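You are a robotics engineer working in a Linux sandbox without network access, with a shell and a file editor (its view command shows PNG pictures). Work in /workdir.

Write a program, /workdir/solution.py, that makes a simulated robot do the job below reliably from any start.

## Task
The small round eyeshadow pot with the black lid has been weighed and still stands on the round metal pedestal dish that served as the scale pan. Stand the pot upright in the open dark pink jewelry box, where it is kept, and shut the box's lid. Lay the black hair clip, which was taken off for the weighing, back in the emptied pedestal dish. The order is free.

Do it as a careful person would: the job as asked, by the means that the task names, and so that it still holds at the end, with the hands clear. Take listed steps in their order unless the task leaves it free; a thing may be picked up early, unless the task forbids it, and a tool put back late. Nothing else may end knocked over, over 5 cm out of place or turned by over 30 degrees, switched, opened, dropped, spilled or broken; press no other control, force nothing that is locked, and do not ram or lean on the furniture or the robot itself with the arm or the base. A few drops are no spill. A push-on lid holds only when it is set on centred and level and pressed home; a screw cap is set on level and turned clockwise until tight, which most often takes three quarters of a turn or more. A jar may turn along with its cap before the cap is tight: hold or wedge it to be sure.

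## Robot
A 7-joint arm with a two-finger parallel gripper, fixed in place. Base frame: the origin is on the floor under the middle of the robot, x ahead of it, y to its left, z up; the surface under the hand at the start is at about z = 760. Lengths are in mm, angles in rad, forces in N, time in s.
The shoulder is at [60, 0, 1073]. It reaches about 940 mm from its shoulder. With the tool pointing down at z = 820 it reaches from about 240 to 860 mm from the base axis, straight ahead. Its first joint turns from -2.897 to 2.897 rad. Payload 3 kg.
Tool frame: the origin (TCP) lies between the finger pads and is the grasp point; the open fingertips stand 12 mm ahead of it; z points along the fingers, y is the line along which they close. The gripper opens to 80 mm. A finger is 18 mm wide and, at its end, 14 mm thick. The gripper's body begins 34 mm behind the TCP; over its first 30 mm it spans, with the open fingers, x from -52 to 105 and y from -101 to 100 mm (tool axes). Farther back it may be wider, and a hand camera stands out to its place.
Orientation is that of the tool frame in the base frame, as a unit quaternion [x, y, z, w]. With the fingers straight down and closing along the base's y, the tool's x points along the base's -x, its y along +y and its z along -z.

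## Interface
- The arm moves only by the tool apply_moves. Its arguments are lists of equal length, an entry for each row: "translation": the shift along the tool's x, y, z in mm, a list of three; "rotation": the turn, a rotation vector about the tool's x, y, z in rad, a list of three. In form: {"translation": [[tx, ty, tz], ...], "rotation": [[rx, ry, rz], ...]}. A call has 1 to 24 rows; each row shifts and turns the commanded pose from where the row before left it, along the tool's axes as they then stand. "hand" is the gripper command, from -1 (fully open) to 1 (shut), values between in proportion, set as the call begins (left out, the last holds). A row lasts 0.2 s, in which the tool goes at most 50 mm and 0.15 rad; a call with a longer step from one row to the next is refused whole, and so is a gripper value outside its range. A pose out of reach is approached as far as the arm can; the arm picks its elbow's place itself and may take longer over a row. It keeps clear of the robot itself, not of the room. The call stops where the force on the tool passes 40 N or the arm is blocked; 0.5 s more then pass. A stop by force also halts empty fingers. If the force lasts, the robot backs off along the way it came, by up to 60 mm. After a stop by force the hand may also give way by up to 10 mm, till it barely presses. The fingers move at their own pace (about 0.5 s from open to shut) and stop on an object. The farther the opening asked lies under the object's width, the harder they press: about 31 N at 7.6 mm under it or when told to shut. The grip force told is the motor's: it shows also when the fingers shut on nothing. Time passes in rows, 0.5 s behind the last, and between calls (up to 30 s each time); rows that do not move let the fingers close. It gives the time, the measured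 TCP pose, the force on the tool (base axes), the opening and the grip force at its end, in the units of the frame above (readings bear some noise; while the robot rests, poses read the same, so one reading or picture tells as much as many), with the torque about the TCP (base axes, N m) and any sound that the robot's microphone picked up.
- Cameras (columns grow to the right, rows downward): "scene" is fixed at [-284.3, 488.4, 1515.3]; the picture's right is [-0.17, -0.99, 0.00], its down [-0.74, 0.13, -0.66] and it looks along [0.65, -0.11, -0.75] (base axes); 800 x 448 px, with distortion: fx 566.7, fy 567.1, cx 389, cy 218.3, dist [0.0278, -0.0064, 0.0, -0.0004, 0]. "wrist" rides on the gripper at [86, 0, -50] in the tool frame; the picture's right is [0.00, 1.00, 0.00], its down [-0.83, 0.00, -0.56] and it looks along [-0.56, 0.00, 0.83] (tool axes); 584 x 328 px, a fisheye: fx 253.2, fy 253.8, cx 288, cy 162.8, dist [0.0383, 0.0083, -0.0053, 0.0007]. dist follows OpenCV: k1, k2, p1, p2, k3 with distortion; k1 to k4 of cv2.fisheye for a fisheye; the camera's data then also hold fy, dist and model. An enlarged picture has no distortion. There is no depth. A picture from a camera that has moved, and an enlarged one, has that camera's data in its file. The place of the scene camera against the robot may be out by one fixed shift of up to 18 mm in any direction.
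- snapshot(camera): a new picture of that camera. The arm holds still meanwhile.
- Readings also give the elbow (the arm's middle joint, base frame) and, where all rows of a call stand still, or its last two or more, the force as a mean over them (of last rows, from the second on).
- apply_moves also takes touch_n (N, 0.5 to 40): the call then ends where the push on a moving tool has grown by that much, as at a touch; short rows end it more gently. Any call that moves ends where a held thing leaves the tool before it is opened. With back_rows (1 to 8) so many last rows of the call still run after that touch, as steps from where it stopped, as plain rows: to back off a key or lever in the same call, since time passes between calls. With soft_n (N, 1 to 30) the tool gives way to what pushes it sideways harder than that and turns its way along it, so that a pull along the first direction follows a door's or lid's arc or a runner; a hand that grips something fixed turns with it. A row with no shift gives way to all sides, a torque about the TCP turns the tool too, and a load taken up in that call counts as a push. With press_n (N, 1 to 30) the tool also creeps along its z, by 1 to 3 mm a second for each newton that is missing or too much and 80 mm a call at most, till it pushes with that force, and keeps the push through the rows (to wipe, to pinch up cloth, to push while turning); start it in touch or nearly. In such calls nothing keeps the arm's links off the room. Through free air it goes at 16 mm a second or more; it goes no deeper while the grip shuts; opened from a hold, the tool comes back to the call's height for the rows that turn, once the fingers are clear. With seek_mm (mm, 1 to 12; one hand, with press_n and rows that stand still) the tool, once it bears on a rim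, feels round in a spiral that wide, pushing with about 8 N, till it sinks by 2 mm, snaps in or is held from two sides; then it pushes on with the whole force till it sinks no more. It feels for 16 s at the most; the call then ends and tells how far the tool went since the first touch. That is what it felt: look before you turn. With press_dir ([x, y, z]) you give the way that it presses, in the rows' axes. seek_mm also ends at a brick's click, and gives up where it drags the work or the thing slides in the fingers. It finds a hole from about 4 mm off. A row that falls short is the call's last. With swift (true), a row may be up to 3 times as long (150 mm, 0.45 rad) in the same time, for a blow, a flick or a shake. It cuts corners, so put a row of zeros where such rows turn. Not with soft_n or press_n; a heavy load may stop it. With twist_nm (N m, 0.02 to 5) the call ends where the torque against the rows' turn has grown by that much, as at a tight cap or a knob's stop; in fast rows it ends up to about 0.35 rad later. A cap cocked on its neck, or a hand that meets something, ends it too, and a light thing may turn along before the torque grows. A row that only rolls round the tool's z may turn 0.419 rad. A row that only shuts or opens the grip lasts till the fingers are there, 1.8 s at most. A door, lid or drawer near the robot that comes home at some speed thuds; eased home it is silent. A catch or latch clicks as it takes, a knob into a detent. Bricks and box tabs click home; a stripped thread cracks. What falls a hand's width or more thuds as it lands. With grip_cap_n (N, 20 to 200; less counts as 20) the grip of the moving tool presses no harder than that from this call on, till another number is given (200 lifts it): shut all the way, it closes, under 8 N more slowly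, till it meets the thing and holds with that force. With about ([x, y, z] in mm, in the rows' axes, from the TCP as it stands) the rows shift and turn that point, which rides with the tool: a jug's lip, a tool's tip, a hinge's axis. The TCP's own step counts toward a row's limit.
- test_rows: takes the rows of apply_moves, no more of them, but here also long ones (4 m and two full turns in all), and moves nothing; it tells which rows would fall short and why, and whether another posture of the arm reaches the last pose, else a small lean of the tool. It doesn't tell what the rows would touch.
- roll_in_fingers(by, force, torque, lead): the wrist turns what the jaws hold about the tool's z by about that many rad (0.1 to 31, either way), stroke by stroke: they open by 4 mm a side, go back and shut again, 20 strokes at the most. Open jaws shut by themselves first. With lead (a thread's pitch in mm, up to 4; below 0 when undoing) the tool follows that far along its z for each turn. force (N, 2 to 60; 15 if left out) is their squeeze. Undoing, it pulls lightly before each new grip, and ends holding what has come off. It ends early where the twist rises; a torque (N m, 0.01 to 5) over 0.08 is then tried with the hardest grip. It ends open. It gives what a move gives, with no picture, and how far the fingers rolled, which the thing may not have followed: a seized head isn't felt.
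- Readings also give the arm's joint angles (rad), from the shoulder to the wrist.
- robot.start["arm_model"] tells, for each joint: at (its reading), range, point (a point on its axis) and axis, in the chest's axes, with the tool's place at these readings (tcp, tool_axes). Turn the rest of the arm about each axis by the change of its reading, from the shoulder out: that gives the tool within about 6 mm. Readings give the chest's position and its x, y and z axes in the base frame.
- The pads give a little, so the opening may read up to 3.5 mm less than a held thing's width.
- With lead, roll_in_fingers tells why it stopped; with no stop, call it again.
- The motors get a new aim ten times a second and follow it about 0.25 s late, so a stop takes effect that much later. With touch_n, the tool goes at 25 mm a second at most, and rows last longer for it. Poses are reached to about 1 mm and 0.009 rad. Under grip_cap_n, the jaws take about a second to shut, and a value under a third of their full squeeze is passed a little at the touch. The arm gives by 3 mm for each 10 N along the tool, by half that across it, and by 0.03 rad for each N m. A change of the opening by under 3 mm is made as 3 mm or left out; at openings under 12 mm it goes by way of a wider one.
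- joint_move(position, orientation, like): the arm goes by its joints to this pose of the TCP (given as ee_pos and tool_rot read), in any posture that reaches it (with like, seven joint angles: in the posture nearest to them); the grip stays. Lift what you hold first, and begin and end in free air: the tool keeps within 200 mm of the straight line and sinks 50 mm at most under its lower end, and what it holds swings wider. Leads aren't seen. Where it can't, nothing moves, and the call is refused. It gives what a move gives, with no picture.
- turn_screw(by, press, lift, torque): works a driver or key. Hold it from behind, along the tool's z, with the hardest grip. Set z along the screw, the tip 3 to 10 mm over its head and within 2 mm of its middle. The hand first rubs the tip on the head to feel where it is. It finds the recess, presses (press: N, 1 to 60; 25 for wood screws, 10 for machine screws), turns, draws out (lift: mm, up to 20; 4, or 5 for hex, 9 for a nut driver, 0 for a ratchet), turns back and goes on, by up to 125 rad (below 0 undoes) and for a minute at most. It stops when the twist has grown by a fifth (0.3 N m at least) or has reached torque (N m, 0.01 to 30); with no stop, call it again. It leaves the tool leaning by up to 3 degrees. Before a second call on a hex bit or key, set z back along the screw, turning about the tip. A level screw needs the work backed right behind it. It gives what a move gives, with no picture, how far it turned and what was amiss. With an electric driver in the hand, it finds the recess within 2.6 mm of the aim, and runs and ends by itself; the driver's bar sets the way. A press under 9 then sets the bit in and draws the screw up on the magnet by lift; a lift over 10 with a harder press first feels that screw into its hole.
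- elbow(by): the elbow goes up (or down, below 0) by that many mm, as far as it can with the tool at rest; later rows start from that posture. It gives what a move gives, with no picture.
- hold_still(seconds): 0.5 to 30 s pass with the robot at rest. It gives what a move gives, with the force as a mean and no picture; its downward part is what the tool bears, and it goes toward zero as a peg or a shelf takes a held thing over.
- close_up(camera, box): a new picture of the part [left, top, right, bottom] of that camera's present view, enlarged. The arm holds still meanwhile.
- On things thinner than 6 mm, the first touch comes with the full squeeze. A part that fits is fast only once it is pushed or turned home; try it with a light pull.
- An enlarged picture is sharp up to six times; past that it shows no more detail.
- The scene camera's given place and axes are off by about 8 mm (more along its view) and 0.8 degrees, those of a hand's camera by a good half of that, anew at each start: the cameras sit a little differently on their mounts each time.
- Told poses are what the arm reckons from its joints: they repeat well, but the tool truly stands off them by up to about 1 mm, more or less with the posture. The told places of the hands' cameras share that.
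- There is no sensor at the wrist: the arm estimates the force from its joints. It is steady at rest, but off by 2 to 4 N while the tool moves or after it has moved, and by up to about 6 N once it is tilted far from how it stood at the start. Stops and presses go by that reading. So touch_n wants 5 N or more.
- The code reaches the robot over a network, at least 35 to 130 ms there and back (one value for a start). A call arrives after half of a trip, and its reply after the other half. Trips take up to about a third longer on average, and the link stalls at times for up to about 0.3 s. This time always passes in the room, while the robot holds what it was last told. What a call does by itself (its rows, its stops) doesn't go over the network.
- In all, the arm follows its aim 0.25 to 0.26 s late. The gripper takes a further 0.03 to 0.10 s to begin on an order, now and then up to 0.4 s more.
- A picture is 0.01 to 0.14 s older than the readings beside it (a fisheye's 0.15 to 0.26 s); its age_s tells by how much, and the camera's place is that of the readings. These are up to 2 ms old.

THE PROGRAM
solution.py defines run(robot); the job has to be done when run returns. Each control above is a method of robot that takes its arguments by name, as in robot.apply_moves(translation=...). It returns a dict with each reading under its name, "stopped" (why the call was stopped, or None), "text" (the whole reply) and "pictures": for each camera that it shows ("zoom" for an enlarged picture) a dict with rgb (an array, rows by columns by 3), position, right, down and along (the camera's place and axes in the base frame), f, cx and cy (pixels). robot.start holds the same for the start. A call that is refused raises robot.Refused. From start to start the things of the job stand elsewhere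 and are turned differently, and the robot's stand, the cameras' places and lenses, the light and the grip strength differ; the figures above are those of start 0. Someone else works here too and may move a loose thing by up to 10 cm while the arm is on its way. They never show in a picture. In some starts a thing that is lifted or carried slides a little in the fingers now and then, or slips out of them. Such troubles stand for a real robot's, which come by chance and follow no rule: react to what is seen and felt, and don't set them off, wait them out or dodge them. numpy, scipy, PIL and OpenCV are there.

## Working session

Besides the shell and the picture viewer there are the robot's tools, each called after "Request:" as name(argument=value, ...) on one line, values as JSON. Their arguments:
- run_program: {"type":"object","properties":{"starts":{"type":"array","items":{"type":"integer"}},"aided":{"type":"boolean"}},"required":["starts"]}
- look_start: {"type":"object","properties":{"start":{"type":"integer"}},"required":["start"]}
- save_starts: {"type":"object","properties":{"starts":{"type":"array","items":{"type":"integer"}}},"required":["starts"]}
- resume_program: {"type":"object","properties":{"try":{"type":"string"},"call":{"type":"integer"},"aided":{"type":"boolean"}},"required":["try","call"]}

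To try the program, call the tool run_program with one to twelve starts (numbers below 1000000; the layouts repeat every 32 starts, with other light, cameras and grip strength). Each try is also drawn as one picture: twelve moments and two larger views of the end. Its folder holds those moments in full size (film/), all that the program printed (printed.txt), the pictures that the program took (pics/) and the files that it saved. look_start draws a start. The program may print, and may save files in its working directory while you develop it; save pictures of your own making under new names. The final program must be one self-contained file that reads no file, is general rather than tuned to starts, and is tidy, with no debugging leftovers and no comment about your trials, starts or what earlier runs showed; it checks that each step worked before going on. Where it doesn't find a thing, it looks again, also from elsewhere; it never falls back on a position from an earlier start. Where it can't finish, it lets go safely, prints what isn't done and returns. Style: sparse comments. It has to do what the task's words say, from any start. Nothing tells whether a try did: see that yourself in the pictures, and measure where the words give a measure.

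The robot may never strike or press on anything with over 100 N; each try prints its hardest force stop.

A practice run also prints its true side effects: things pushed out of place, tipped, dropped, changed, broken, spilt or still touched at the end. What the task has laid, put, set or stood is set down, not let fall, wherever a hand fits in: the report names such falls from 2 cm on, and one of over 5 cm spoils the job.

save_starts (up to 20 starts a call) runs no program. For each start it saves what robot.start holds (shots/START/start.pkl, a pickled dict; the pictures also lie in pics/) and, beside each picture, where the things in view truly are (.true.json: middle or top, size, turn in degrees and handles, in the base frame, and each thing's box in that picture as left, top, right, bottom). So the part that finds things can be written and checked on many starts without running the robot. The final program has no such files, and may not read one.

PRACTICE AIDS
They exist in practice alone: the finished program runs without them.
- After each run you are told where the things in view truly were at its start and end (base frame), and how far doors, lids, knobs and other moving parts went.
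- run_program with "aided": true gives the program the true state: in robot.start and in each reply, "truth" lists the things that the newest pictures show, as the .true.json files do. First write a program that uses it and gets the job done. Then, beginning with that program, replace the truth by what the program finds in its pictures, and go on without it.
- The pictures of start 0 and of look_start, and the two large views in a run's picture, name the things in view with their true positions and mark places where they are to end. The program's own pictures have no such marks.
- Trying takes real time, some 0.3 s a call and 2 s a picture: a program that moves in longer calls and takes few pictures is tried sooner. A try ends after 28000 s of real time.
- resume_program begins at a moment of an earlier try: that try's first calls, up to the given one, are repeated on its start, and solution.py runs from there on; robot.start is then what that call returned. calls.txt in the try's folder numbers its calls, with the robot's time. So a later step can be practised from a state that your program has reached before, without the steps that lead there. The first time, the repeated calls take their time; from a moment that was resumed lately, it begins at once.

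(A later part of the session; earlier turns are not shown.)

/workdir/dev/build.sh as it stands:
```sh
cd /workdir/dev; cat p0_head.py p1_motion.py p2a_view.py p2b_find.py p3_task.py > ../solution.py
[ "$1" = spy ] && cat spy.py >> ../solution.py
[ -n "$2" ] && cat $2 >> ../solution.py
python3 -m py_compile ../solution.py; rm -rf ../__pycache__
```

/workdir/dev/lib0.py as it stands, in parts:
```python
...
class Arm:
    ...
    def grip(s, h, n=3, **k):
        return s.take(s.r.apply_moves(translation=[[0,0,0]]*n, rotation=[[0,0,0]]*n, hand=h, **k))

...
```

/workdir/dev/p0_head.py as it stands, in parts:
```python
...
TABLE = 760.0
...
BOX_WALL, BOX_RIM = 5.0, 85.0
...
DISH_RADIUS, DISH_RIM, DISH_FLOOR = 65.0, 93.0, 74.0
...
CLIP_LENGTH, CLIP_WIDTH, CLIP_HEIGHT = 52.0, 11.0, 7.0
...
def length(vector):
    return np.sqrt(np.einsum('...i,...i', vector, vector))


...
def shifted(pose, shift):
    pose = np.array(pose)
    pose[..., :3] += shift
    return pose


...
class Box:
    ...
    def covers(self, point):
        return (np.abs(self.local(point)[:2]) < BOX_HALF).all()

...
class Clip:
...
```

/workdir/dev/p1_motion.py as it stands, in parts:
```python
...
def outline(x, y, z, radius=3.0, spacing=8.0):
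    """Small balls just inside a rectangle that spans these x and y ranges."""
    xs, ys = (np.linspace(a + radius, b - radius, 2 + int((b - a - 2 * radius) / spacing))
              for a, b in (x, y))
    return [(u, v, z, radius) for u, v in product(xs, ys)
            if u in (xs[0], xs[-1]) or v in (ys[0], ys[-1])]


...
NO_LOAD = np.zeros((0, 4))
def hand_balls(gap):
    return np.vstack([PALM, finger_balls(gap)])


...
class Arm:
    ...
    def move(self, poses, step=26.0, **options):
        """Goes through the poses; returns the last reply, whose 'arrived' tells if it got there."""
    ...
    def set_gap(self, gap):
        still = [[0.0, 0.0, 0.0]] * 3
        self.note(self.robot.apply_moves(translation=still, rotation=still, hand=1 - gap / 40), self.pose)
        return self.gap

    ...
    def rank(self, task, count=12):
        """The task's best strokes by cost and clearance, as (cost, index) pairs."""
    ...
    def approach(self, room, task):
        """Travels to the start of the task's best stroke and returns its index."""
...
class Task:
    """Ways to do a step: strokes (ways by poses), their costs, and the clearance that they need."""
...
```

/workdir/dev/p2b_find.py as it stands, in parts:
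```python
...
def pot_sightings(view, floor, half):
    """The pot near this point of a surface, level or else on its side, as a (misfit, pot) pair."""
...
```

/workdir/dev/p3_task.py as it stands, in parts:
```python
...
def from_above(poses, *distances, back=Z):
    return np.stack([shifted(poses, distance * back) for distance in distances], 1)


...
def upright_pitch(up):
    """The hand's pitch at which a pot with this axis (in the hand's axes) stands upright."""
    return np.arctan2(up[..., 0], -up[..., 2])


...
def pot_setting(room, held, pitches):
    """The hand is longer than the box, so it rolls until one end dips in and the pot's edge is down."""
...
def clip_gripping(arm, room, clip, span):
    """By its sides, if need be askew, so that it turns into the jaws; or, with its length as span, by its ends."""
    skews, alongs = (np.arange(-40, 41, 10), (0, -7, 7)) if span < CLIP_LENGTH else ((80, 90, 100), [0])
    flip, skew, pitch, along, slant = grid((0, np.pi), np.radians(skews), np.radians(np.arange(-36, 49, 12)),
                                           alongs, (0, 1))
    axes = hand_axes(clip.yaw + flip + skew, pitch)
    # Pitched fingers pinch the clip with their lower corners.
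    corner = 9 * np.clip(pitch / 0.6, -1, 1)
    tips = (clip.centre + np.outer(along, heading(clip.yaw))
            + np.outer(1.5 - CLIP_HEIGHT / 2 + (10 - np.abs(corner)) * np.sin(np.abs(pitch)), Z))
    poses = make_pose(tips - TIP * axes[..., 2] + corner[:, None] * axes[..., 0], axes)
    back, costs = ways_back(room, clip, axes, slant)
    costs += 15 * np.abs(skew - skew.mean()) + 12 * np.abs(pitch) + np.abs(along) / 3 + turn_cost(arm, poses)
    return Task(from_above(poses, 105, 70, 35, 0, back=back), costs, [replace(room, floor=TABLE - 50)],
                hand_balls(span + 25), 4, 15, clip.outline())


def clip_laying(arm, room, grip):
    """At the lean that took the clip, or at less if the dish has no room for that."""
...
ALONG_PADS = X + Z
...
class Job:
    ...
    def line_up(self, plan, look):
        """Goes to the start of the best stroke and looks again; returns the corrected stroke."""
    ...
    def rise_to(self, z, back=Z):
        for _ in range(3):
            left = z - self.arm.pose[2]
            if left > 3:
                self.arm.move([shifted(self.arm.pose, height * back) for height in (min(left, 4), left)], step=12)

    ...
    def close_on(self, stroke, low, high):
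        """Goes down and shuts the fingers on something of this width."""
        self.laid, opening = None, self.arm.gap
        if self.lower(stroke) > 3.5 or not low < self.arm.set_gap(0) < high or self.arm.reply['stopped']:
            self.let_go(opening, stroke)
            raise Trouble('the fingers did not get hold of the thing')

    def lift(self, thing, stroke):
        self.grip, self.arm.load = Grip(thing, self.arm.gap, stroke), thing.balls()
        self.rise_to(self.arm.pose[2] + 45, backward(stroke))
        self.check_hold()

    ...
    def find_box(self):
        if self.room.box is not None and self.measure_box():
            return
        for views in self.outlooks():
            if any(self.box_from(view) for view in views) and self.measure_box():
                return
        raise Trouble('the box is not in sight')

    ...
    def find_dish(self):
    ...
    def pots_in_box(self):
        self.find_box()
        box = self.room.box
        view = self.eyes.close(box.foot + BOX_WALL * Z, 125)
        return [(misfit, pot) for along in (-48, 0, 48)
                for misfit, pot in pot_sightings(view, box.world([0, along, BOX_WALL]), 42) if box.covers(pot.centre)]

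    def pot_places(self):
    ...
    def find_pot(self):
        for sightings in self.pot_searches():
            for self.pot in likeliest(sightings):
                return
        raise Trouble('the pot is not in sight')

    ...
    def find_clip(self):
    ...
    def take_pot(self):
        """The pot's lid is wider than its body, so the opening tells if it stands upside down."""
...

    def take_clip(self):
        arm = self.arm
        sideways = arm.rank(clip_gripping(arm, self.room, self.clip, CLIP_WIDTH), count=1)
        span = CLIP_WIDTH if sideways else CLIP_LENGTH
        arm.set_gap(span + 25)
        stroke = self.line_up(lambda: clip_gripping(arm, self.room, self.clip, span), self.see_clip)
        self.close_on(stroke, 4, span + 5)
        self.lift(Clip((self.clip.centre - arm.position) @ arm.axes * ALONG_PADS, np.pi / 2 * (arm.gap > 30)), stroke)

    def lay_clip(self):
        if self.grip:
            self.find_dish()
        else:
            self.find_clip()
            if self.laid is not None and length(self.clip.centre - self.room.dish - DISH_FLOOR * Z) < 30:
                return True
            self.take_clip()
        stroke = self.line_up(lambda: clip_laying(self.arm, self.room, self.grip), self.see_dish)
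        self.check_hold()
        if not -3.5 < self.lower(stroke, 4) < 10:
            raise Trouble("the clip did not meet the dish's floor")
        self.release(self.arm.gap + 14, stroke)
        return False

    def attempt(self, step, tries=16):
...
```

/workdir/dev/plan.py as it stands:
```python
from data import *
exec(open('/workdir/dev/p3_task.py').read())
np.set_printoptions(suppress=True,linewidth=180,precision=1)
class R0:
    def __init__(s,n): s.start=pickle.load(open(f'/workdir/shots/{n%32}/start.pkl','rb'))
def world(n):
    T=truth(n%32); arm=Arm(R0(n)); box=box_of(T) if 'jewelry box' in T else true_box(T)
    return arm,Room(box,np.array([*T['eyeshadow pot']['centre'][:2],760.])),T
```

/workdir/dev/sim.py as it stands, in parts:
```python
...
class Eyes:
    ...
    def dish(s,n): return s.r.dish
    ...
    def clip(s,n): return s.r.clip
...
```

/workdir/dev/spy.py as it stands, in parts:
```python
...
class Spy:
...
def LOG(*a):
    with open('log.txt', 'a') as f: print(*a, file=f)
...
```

```bash
cd /workdir/dev && python3 - <<'E'
def sub(s, a, b, n=1):
    assert s.count(a) == n, (a, s.count(a))
    return s.replace(a, b)
def cut(s, a, b, new):
    i = s.index(a); j = s.index(b, i)
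    return s[:i] + new + s[j:]
s = open('p3_task.py').read()
s = sub(s, """    return Task(from_above(poses, 105, 70, 35, 0, back=back), costs, [replace(room, floor=TABLE - 50)],
                hand_balls(span + 25), 4, 15, clip.outline())
""", """    # The fingertips have to come near the surface, so they are left out.
    balls = hand_balls(span + 25)
    return Task(from_above(poses, 105, 70, 35, 0, back=back), costs, [replace(room, floor=TABLE - 50)],
                balls[balls[:, 2] < 6], 4, 15, clip.outline())
""")
s = cut(s, "    def take_clip(self", "        stroke = self.line_up(lambda: clip_laying(", '''    def clip_span(self):
        """The clip's width or else its length, whichever the hand has room to grip; or None."""
        for span in (CLIP_WIDTH, CLIP_LENGTH):
            if self.arm.rank(clip_gripping(self.arm, self.room, self.clip, span), count=1):
                return span
        return None

    def take_clip(self):
        arm, span = self.arm, self.clip_span() or CLIP_WIDTH
        arm.set_gap(span + 25)
        stroke = self.line_up(lambda: clip_gripping(arm, self.room, self.clip, span), self.see_clip)
        self.close_on(stroke, 4, span + 5)
        centre = (self.clip.centre - arm.position) @ arm.axes * ALONG_PADS
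        self.lift(Clip(centre, np.pi / 2 if arm.gap > 30 else 0.0), stroke)

    def lay_clip(self):
        if self.grip:
            self.find_dish()
        else:
            self.find_clip()
            if length(self.clip.centre - self.room.dish - DISH_FLOOR * Z) < 45:
                if self.laid is not None:
                    return True
                if not self.clip_span():
                    print('The clip fell into the dish, too near its wall to be taken again.')
                    return True
            self.take_clip()
''')
s = sub(s, """        return [(misfit, pot) for along in (-48, 0, 48)
                for misfit, pot in pot_sightings(view, box.world([0, along, BOX_WALL]), 42) if box.covers(pot.centre)]
""", """        return [pair for along in (-48, 0, 48) for pair in pot_sightings(view, box.world([0, along, BOX_WALL]), 42)
                if box.covers(pair[1].centre)]
""")
open('p3_task.py', 'w').write(s)
E
cat > t_g5.py <<'E'
from plan import *
arm,room,T=world(20); room.box.lid=0.
for r in (0,10,15,20,25,30,35):
    o=[]
    for a in (0,30,60,90):
        c=Clip(room.dish+(DISH_FLOOR+3.5)*Z+r*X,np.radians(a))
        o.append([s for s in (11.,52.) if arm.rank(clip_gripping(arm,room,c,s),count=1)])
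    print(r,o)
print(len(arm.rank(clip_gripping(arm,room,Clip(room.box.foot+105.5*Z,0.),11.))))
E
python3 t_g5.py
cat > x_stage2.py <<'E'
def tell(j, name):
    t = SPY.T.get(name)
    if t: LOG('TRUE', name, t['centre'], t.get('tilt'), t.get('yaw'), 'r', length(np.array(t['centre'][:2]) - j.room.dish[:2]).round())
def run(robot):
    global SPY
    SPY = Spy(robot); j = Job(SPY); j.attempt(j.survey); g = np.random.default_rng(int(j.arm.joints[0] * 1e4) % 1000 + 11); arm = j.arm
    with suppress(Trouble):
        j.find_pot(); j.take_pot(); held = j.grip.thing
        arm.approach(j.room, pot_setting(j.room, held, upright_pitch(held.up) + np.radians([0, -6, 6])))
        arm.set_gap(60); j.grip, arm.load = None, NO_LOAD; j.rise_to(TABLE + 200); j.find_box()
    tell(j, 'eyeshadow pot'); LOG('STAGED pot')
    stowed = j.attempt(j.stow_pot, 3); shut = stowed and j.attempt(j.shut_lid)
    for k in range(3):
        j.laid = None
        with suppress(Trouble):
            j.find_clip(); j.take_clip(); arm.approach(j.room, clip_laying(arm, j.room, j.grip))
            arm.move([shifted(arm.pose, np.r_[g.normal(0, 8, 2), 0])])
            arm.set_gap(36); j.grip, arm.load = None, NO_LOAD; j.rise_to(TABLE + 200); j.find_dish()
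        tell(j, 'hair clip'); LOG('STAGED clip')
        laid = j.attempt(j.lay_clip, 5); print(stowed, shut, laid)
    j.rise_to(TABLE + 220)
E
bash build.sh spy x_stage2.py
```

```text
0 [[11.0], [11.0], [11.0], [11.0]]
10 [[11.0], [11.0], [11.0], [11.0]]
15 [[11.0], [11.0], [11.0], [11.0]]
20 [[11.0], [11.0], [11.0], [11.0]]
25 [[11.0], [11.0], [11.0], []]
30 [[11.0], [11.0], [], []]
35 [[11.0, 52.0], [11.0, 52.0], [], []]
12
```

Request:
run_program(starts=[18,21,24,31], aided=true)

```text
start 18: the program ran to its end; ended at 303 s after 175 calls; force stops 0; side effects: cream pot was dropped, not set down; hair clip was dropped, not set down; eyeshadow pot was let fall 10 cm into its place; hair clip was let fall 8 cm into its place; picture: runs/029_start18/film.png
truly, at the start (base frame, mm): eyeshadow pot middle [418.0, 416.0, 844.0], turned -45.0 degrees; case top [230.0, 708.0, 765.0], turned -131.0 degrees; jewelry box lid middle [295.0, 651.0, 910.0], turned to 100.0 degrees (shut 0.0, open 100.0); hair clip middle [71.0, 597.0, 764.0], turned 51.0 degrees; clip stand top [418.0, 416.0, 834.0], turned -45.0 degrees; eyeshadow pot lid middle [418.0, 416.0, 854.0], turned -45.0 degrees; pedestal dish middle [418.0, 416.0, 807.0], turned -45.0 degrees; mirror head middle [738.0, 574.0, 1088.0], turned to -0.0 degrees (shut 0.0, open 180.0)
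truly, at the end (base frame, mm): jewelry box lid middle [230.0, 708.0, 854.0], turned to -0.0 degrees (shut 0.0, open 100.0); hair clip middle [420.0, 416.0, 838.0], turned -5.0 degrees; clip stand top [418.0, 416.0, 834.0], turned -45.0 degrees; black hair clip arm middle [420.0, 416.0, 840.0], turned to -0.0 degrees (shut 0.0, open 24.0); pedestal dish middle [418.0, 416.0, 807.0], turned -45.0 degrees; mirror head middle [738.0, 574.0, 1088.0], turned to -0.0 degrees (shut 0.0, open 180.0); bangle middle [482.0, 664.0, 765.0], turned -45.0 degrees; mirror light knob middle [695.0, 524.0, 790.0], turned to 0.0 degrees (shut 0.0, open 120.0); paper tissue middle [731.0, 425.0, 762.0], its own corners [[644.0, 429.0, 762.0], [688.0, 346.0, 760.0], [820.0, 416.0, 760.0], [772.0, 503.0, 760.0]], 100% lying open; makeup mirror middle [738.0, 574.0, 929.0], turned -45.0 degrees; jewelry box middle [228.0, 710.0, 802.0], turned -131.0 degrees; swatch card middle [725.0, 287.0, 760.0], turned -39.0 degrees
truly, parts that move: jewelry box lid turns from 0 (shut) to 100 (open) degrees: 100 at the start, -0 to 100 on the way, -0 at the end; mirror head turns from 0 (shut) to 180 (open) degrees: -0 at the start, -0 to -0 on the way, -0 at the end; black hair clip arm turns from 0 (shut) to 24 (open) degrees: -0 at the start, -0 to -0 on the way, -0 at the end; mirror light knob turns from 0 (shut) to 120 (open) degrees: 0 at the start, 0 to 0 on the way, 0 at the end; palette lid turns from 0 (shut) to 135 (open) degrees: -0 at the start, -0 to -0 on the way, -0 at the end; gold hair clip arm turns from 0 (shut) to 24 (open) degrees: -0 at the start, -0 to -0 on the way, -0 at the end
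The pot fell into the box, too deep to be taken again; it may be upside down.
True True True
True True True
True True True

start 21: the program ran to its end; ended at 278 s after 163 calls; force stops 0; side effects: cream pot was dropped, not set down; hair clip was dropped, not set down; eyeshadow pot was let fall 9 cm into its place; hair clip was let fall 8 cm into its place; picture: runs/029_start21/film.png
truly, at the start (base frame, mm): eyeshadow pot middle [445.0, 390.0, 844.0], turned -45.0 degrees; case top [114.0, 581.0, 765.0], turned 8.0 degrees; jewelry box lid middle [101.0, 666.0, 910.0], turned to 100.0 degrees (shut 0.0, open 100.0); hair clip middle [342.0, 450.0, 764.0], turned -35.0 degrees; clip stand top [445.0, 390.0, 834.0], turned -45.0 degrees; eyeshadow pot lid middle [445.0, 390.0, 854.0], turned -45.0 degrees
truly, at the end (base frame, mm): jewelry box lid middle [114.0, 580.0, 854.0], turned to -0.0 degrees (shut 0.0, open 100.0); hair clip middle [445.0, 393.0, 838.0], turned -3.0 degrees; clip stand top [445.0, 390.0, 834.0], turned -45.0 degrees; black hair clip arm middle [445.0, 393.0, 840.0], turned to -0.0 degrees (shut 0.0, open 24.0); pedestal dish middle [445.0, 390.0, 807.0], turned -45.0 degrees; mirror head middle [738.0, 574.0, 1088.0], turned to -0.0 degrees (shut 0.0, open 180.0); bangle middle [508.0, 637.0, 765.0], turned -45.0 degrees; mirror light knob middle [695.0, 524.0, 790.0], turned to 0.0 degrees (shut 0.0, open 120.0); paper tissue middle [731.0, 425.0, 762.0], its own corners [[644.0, 429.0, 762.0], [688.0, 346.0, 760.0], [820.0, 416.0, 760.0], [772.0, 503.0, 760.0]], 100% lying open; swatch card middle [725.0, 287.0, 760.0], turned -39.0 degrees; makeup mirror middle [738.0, 574.0, 929.0], turned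 -45.0 degrees
truly, parts that move: jewelry box lid turns from 0 (shut) to 100 (open) degrees: 100 at the start, -0 to 100 on the way, -0 at the end; black hair clip arm turns from 0 (shut) to 24 (open) degrees: -0 at the start, -0 to -0 on the way, -0 at the end; mirror head turns from 0 (shut) to 180 (open) degrees: -0 at the start, -0 to -0 on the way, -0 at the end; mirror light knob turns from 0 (shut) to 120 (open) degrees: 0 at the start, 0 to 0 on the way, 0 at the end; palette lid turns from 0 (shut) to 135 (open) degrees: -0 at the start, -0 to -0 on the way, -0 at the end
The pot fell into the box, too deep to be taken again; it may be upside down.
True True True
True True True
True True True

start 24: the program ran to its end; ended at 461 s after 254 calls; force stops 0; side effects: cream pot was dropped, not set down; hair clip was dropped, not set down; eyeshadow pot was let fall 9 cm into its place; hair clip was let fall 7 cm into its place; picture: runs/029_start24/film.png
truly, at the start (base frame, mm): eyeshadow pot middle [630.0, -10.0, 844.0], turned -90.0 degrees; case top [611.0, 288.0, 765.0], turned -73.0 degrees; jewelry box lid middle [694.0, 313.0, 910.0], turned to 100.0 degrees (shut 0.0, open 100.0); hair clip middle [450.0, 43.0, 764.0], turned -2.0 degrees; clip stand top [630.0, -10.0, 834.0], turned -90.0 degrees
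truly, at the end (base frame, mm): jewelry box lid middle [611.0, 288.0, 854.0], turned to -0.0 degrees (shut 0.0, open 100.0); hair clip middle [633.0, -11.0, 839.0], turned -180.0 degrees; clip stand top [630.0, -10.0, 834.0], turned -90.0 degrees; black hair clip arm middle [633.0, -9.0, 839.0], turned to -0.0 degrees (shut 0.0, open 24.0); pedestal dish middle [630.0, -10.0, 807.0], turned -90.0 degrees; mirror head middle [928.0, -166.0, 1088.0], turned to -0.0 degrees (shut 0.0, open 180.0); bangle middle [850.0, 120.0, 765.0], turned -90.0 degrees; mirror light knob middle [862.0, -171.0, 790.0], turned to 0.0 degrees (shut 0.0, open 120.0); jewelry box middle [608.0, 287.0, 802.0], turned -73.0 degrees; makeup mirror middle [928.0, -166.0, 929.0], turned -90.0 degrees; paper tissue middle [817.0, -267.0, 762.0], its own corners [[759.0, -202.0, 762.0], [731.0, -291.0, 760.0], [874.0, -336.0, 760.0], [902.0, -240.0, 760.0]], 100% lying open
truly, parts that move: jewelry box lid turns from 0 (shut) to 100 (open) degrees: 100 at the start, -0 to 100 on the way, -0 at the end; black hair clip arm turns from 0 (shut) to 24 (open) degrees: -0 at the start, -0 to -0 on the way, -0 at the end; mirror head turns from 0 (shut) to 180 (open) degrees: -0 at the start, -0 to -0 on the way, -0 at the end; mirror light knob turns from 0 (shut) to 120 (open) degrees: 0 at the start, 0 to 0 on the way, 0 at the end; gold hair clip arm turns from 0 (shut) to 24 (open) degrees: -0 at the start, -0 to -0 on the way, -0 at the end; palette lid turns from 0 (shut) to 135 (open) degrees: -0 at the start, -0 to -0 on the way, -0 at the end
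The pot fell into the box, too deep to be taken again; it may be upside down.
True True True
True True True
lay_clip: the clip is not in sight
lay_clip: the clip is not in sight
lay_clip: the clip is not in sight
True True True

start 31: the program ran to its end; ended at 286 s after 166 calls; force stops 2, the hardest at 64 N; side effects: cream pot was dropped, not set down; hair clip was dropped, not set down; eyeshadow pot was let fall 10 cm into its place; hair clip was let fall 8 cm into its place; picture: runs/029_start31/film.png
truly, at the start (base frame, mm): eyeshadow pot middle [479.0, 426.0, 844.0], turned -45.0 degrees; case top [250.0, 742.0, 765.0], turned 36.0 degrees; jewelry box lid middle [199.0, 812.0, 910.0], turned to 100.0 degrees (shut 0.0, open 100.0); hair clip middle [400.0, 537.0, 764.0], turned -57.0 degrees; clip stand top [479.0, 426.0, 834.0], turned -45.0 degrees
truly, at the end (base frame, mm): jewelry box lid middle [250.0, 742.0, 854.0], turned to -0.0 degrees (shut 0.0, open 100.0); hair clip middle [481.0, 424.0, 838.0], turned -46.0 degrees; clip stand top [480.0, 426.0, 834.0], turned -45.0 degrees; black hair clip arm middle [481.0, 424.0, 840.0], turned to -0.0 degrees (shut 0.0, open 24.0); pedestal dish middle [480.0, 426.0, 807.0], turned -45.0 degrees; mirror head middle [774.0, 610.0, 1088.0], turned to -0.0 degrees (shut 0.0, open 180.0); bangle middle [543.0, 673.0, 765.0], turned -45.0 degrees; mirror light knob middle [730.0, 559.0, 790.0], turned to 0.0 degrees (shut 0.0, open 120.0); paper tissue middle [766.0, 460.0, 762.0], its own corners [[679.0, 464.0, 762.0], [723.0, 382.0, 760.0], [856.0, 452.0, 760.0], [808.0, 539.0, 760.0]], 100% lying open; swatch card middle [760.0, 322.0, 760.0], turned -39.0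 degrees; makeup mirror middle [774.0, 610.0, 929.0], turned -45.0 degrees
truly, parts that move: jewelry box lid turns from 0 (shut) to 100 (open) degrees: 100 at the start, -0 to 100 on the way, -0 at the end; black hair clip arm turns from 0 (shut) to 24 (open) degrees: -0 at the start, -0 to -0 on the way, -0 at the end; mirror head turns from 0 (shut) to 180 (open) degrees: -0 at the start, -0 to -0 on the way, -0 at the end; mirror light knob turns from 0 (shut) to 120 (open) degrees: 0 at the start, 0 to 0 on the way, 0 at the end; gold hair clip arm turns from 0 (shut) to 24 (open) degrees: -0 at the start, -0 to -0 on the way, -0 at the end
survey: the arm stopped on its way (out of reach)
The pot fell into the box, too deep to be taken again; it may be upside down.
True True True
True True True
lay_clip: the fingers did not get hold of the thing
True True True
```

```bash
cd /workdir; cat dev/lg.sh; ls runs | tail -20; wc -l dev/p*.py; cat dev/x_stage2.py
```

```text
cd /workdir/runs; for d in "$@"; do echo "=== $d"; grep -e TRUE -e TROUBLE -e STAGED -e 'out of' -e thud -e find_pot -e close_on -e 'True$' -e cpu $d/log.txt | grep -v 'stow_pot TROUBLE the pot is not\|lay_clip TROUBLE the dish' | sed 's/Pot(centre=array//; s/up=array//' | cut -c1-130; done
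023_start12
023_start6
024_start0
025_start0
026_start1
026_start17
026_start20
026_start22
026_start26
026_start28
027_start20
028_start2
028_start20
028_start26
028_start27
028_start30
029_start18
029_start21
029_start24
029_start31
  205 dev/p0_head.py
  295 dev/p1_motion.py
   54 dev/p2_truth.py
   83 dev/p2a_view.py
  349 dev/p2b_find.py
  604 dev/p3_task.py
    8 dev/plan.py
 1598 total
def tell(j, name):
    t = SPY.T.get(name)
    if t: LOG('TRUE', name, t['centre'], t.get('tilt'), t.get('yaw'), 'r', length(np.array(t['centre'][:2]) - j.room.dish[:2]).round())
def run(robot):
    global SPY
    SPY = Spy(robot); j = Job(SPY); j.attempt(j.survey); g = np.random.default_rng(int(j.arm.joints[0] * 1e4) % 1000 + 11); arm = j.arm
    with suppress(Trouble):
        j.find_pot(); j.take_pot(); held = j.grip.thing
        arm.approach(j.room, pot_setting(j.room, held, upright_pitch(held.up) + np.radians([0, -6, 6])))
        arm.set_gap(60); j.grip, arm.load = None, NO_LOAD; j.rise_to(TABLE + 200); j.find_box()
    tell(j, 'eyeshadow pot'); LOG('STAGED pot')
    stowed = j.attempt(j.stow_pot, 3); shut = stowed and j.attempt(j.shut_lid)
    for k in range(3):
        j.laid = None
        with suppress(Trouble):
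            j.find_clip(); j.take_clip(); arm.approach(j.room, clip_laying(arm, j.room, j.grip))
            arm.move([shifted(arm.pose, np.r_[g.normal(0, 8, 2), 0])])
            arm.set_gap(36); j.grip, arm.load = None, NO_LOAD; j.rise_to(TABLE + 200); j.find_dish()
        tell(j, 'hair clip'); LOG('STAGED clip')
        laid = j.attempt(j.lay_clip, 5); print(stowed, shut, laid)
    j.rise_to(TABLE + 220)
```

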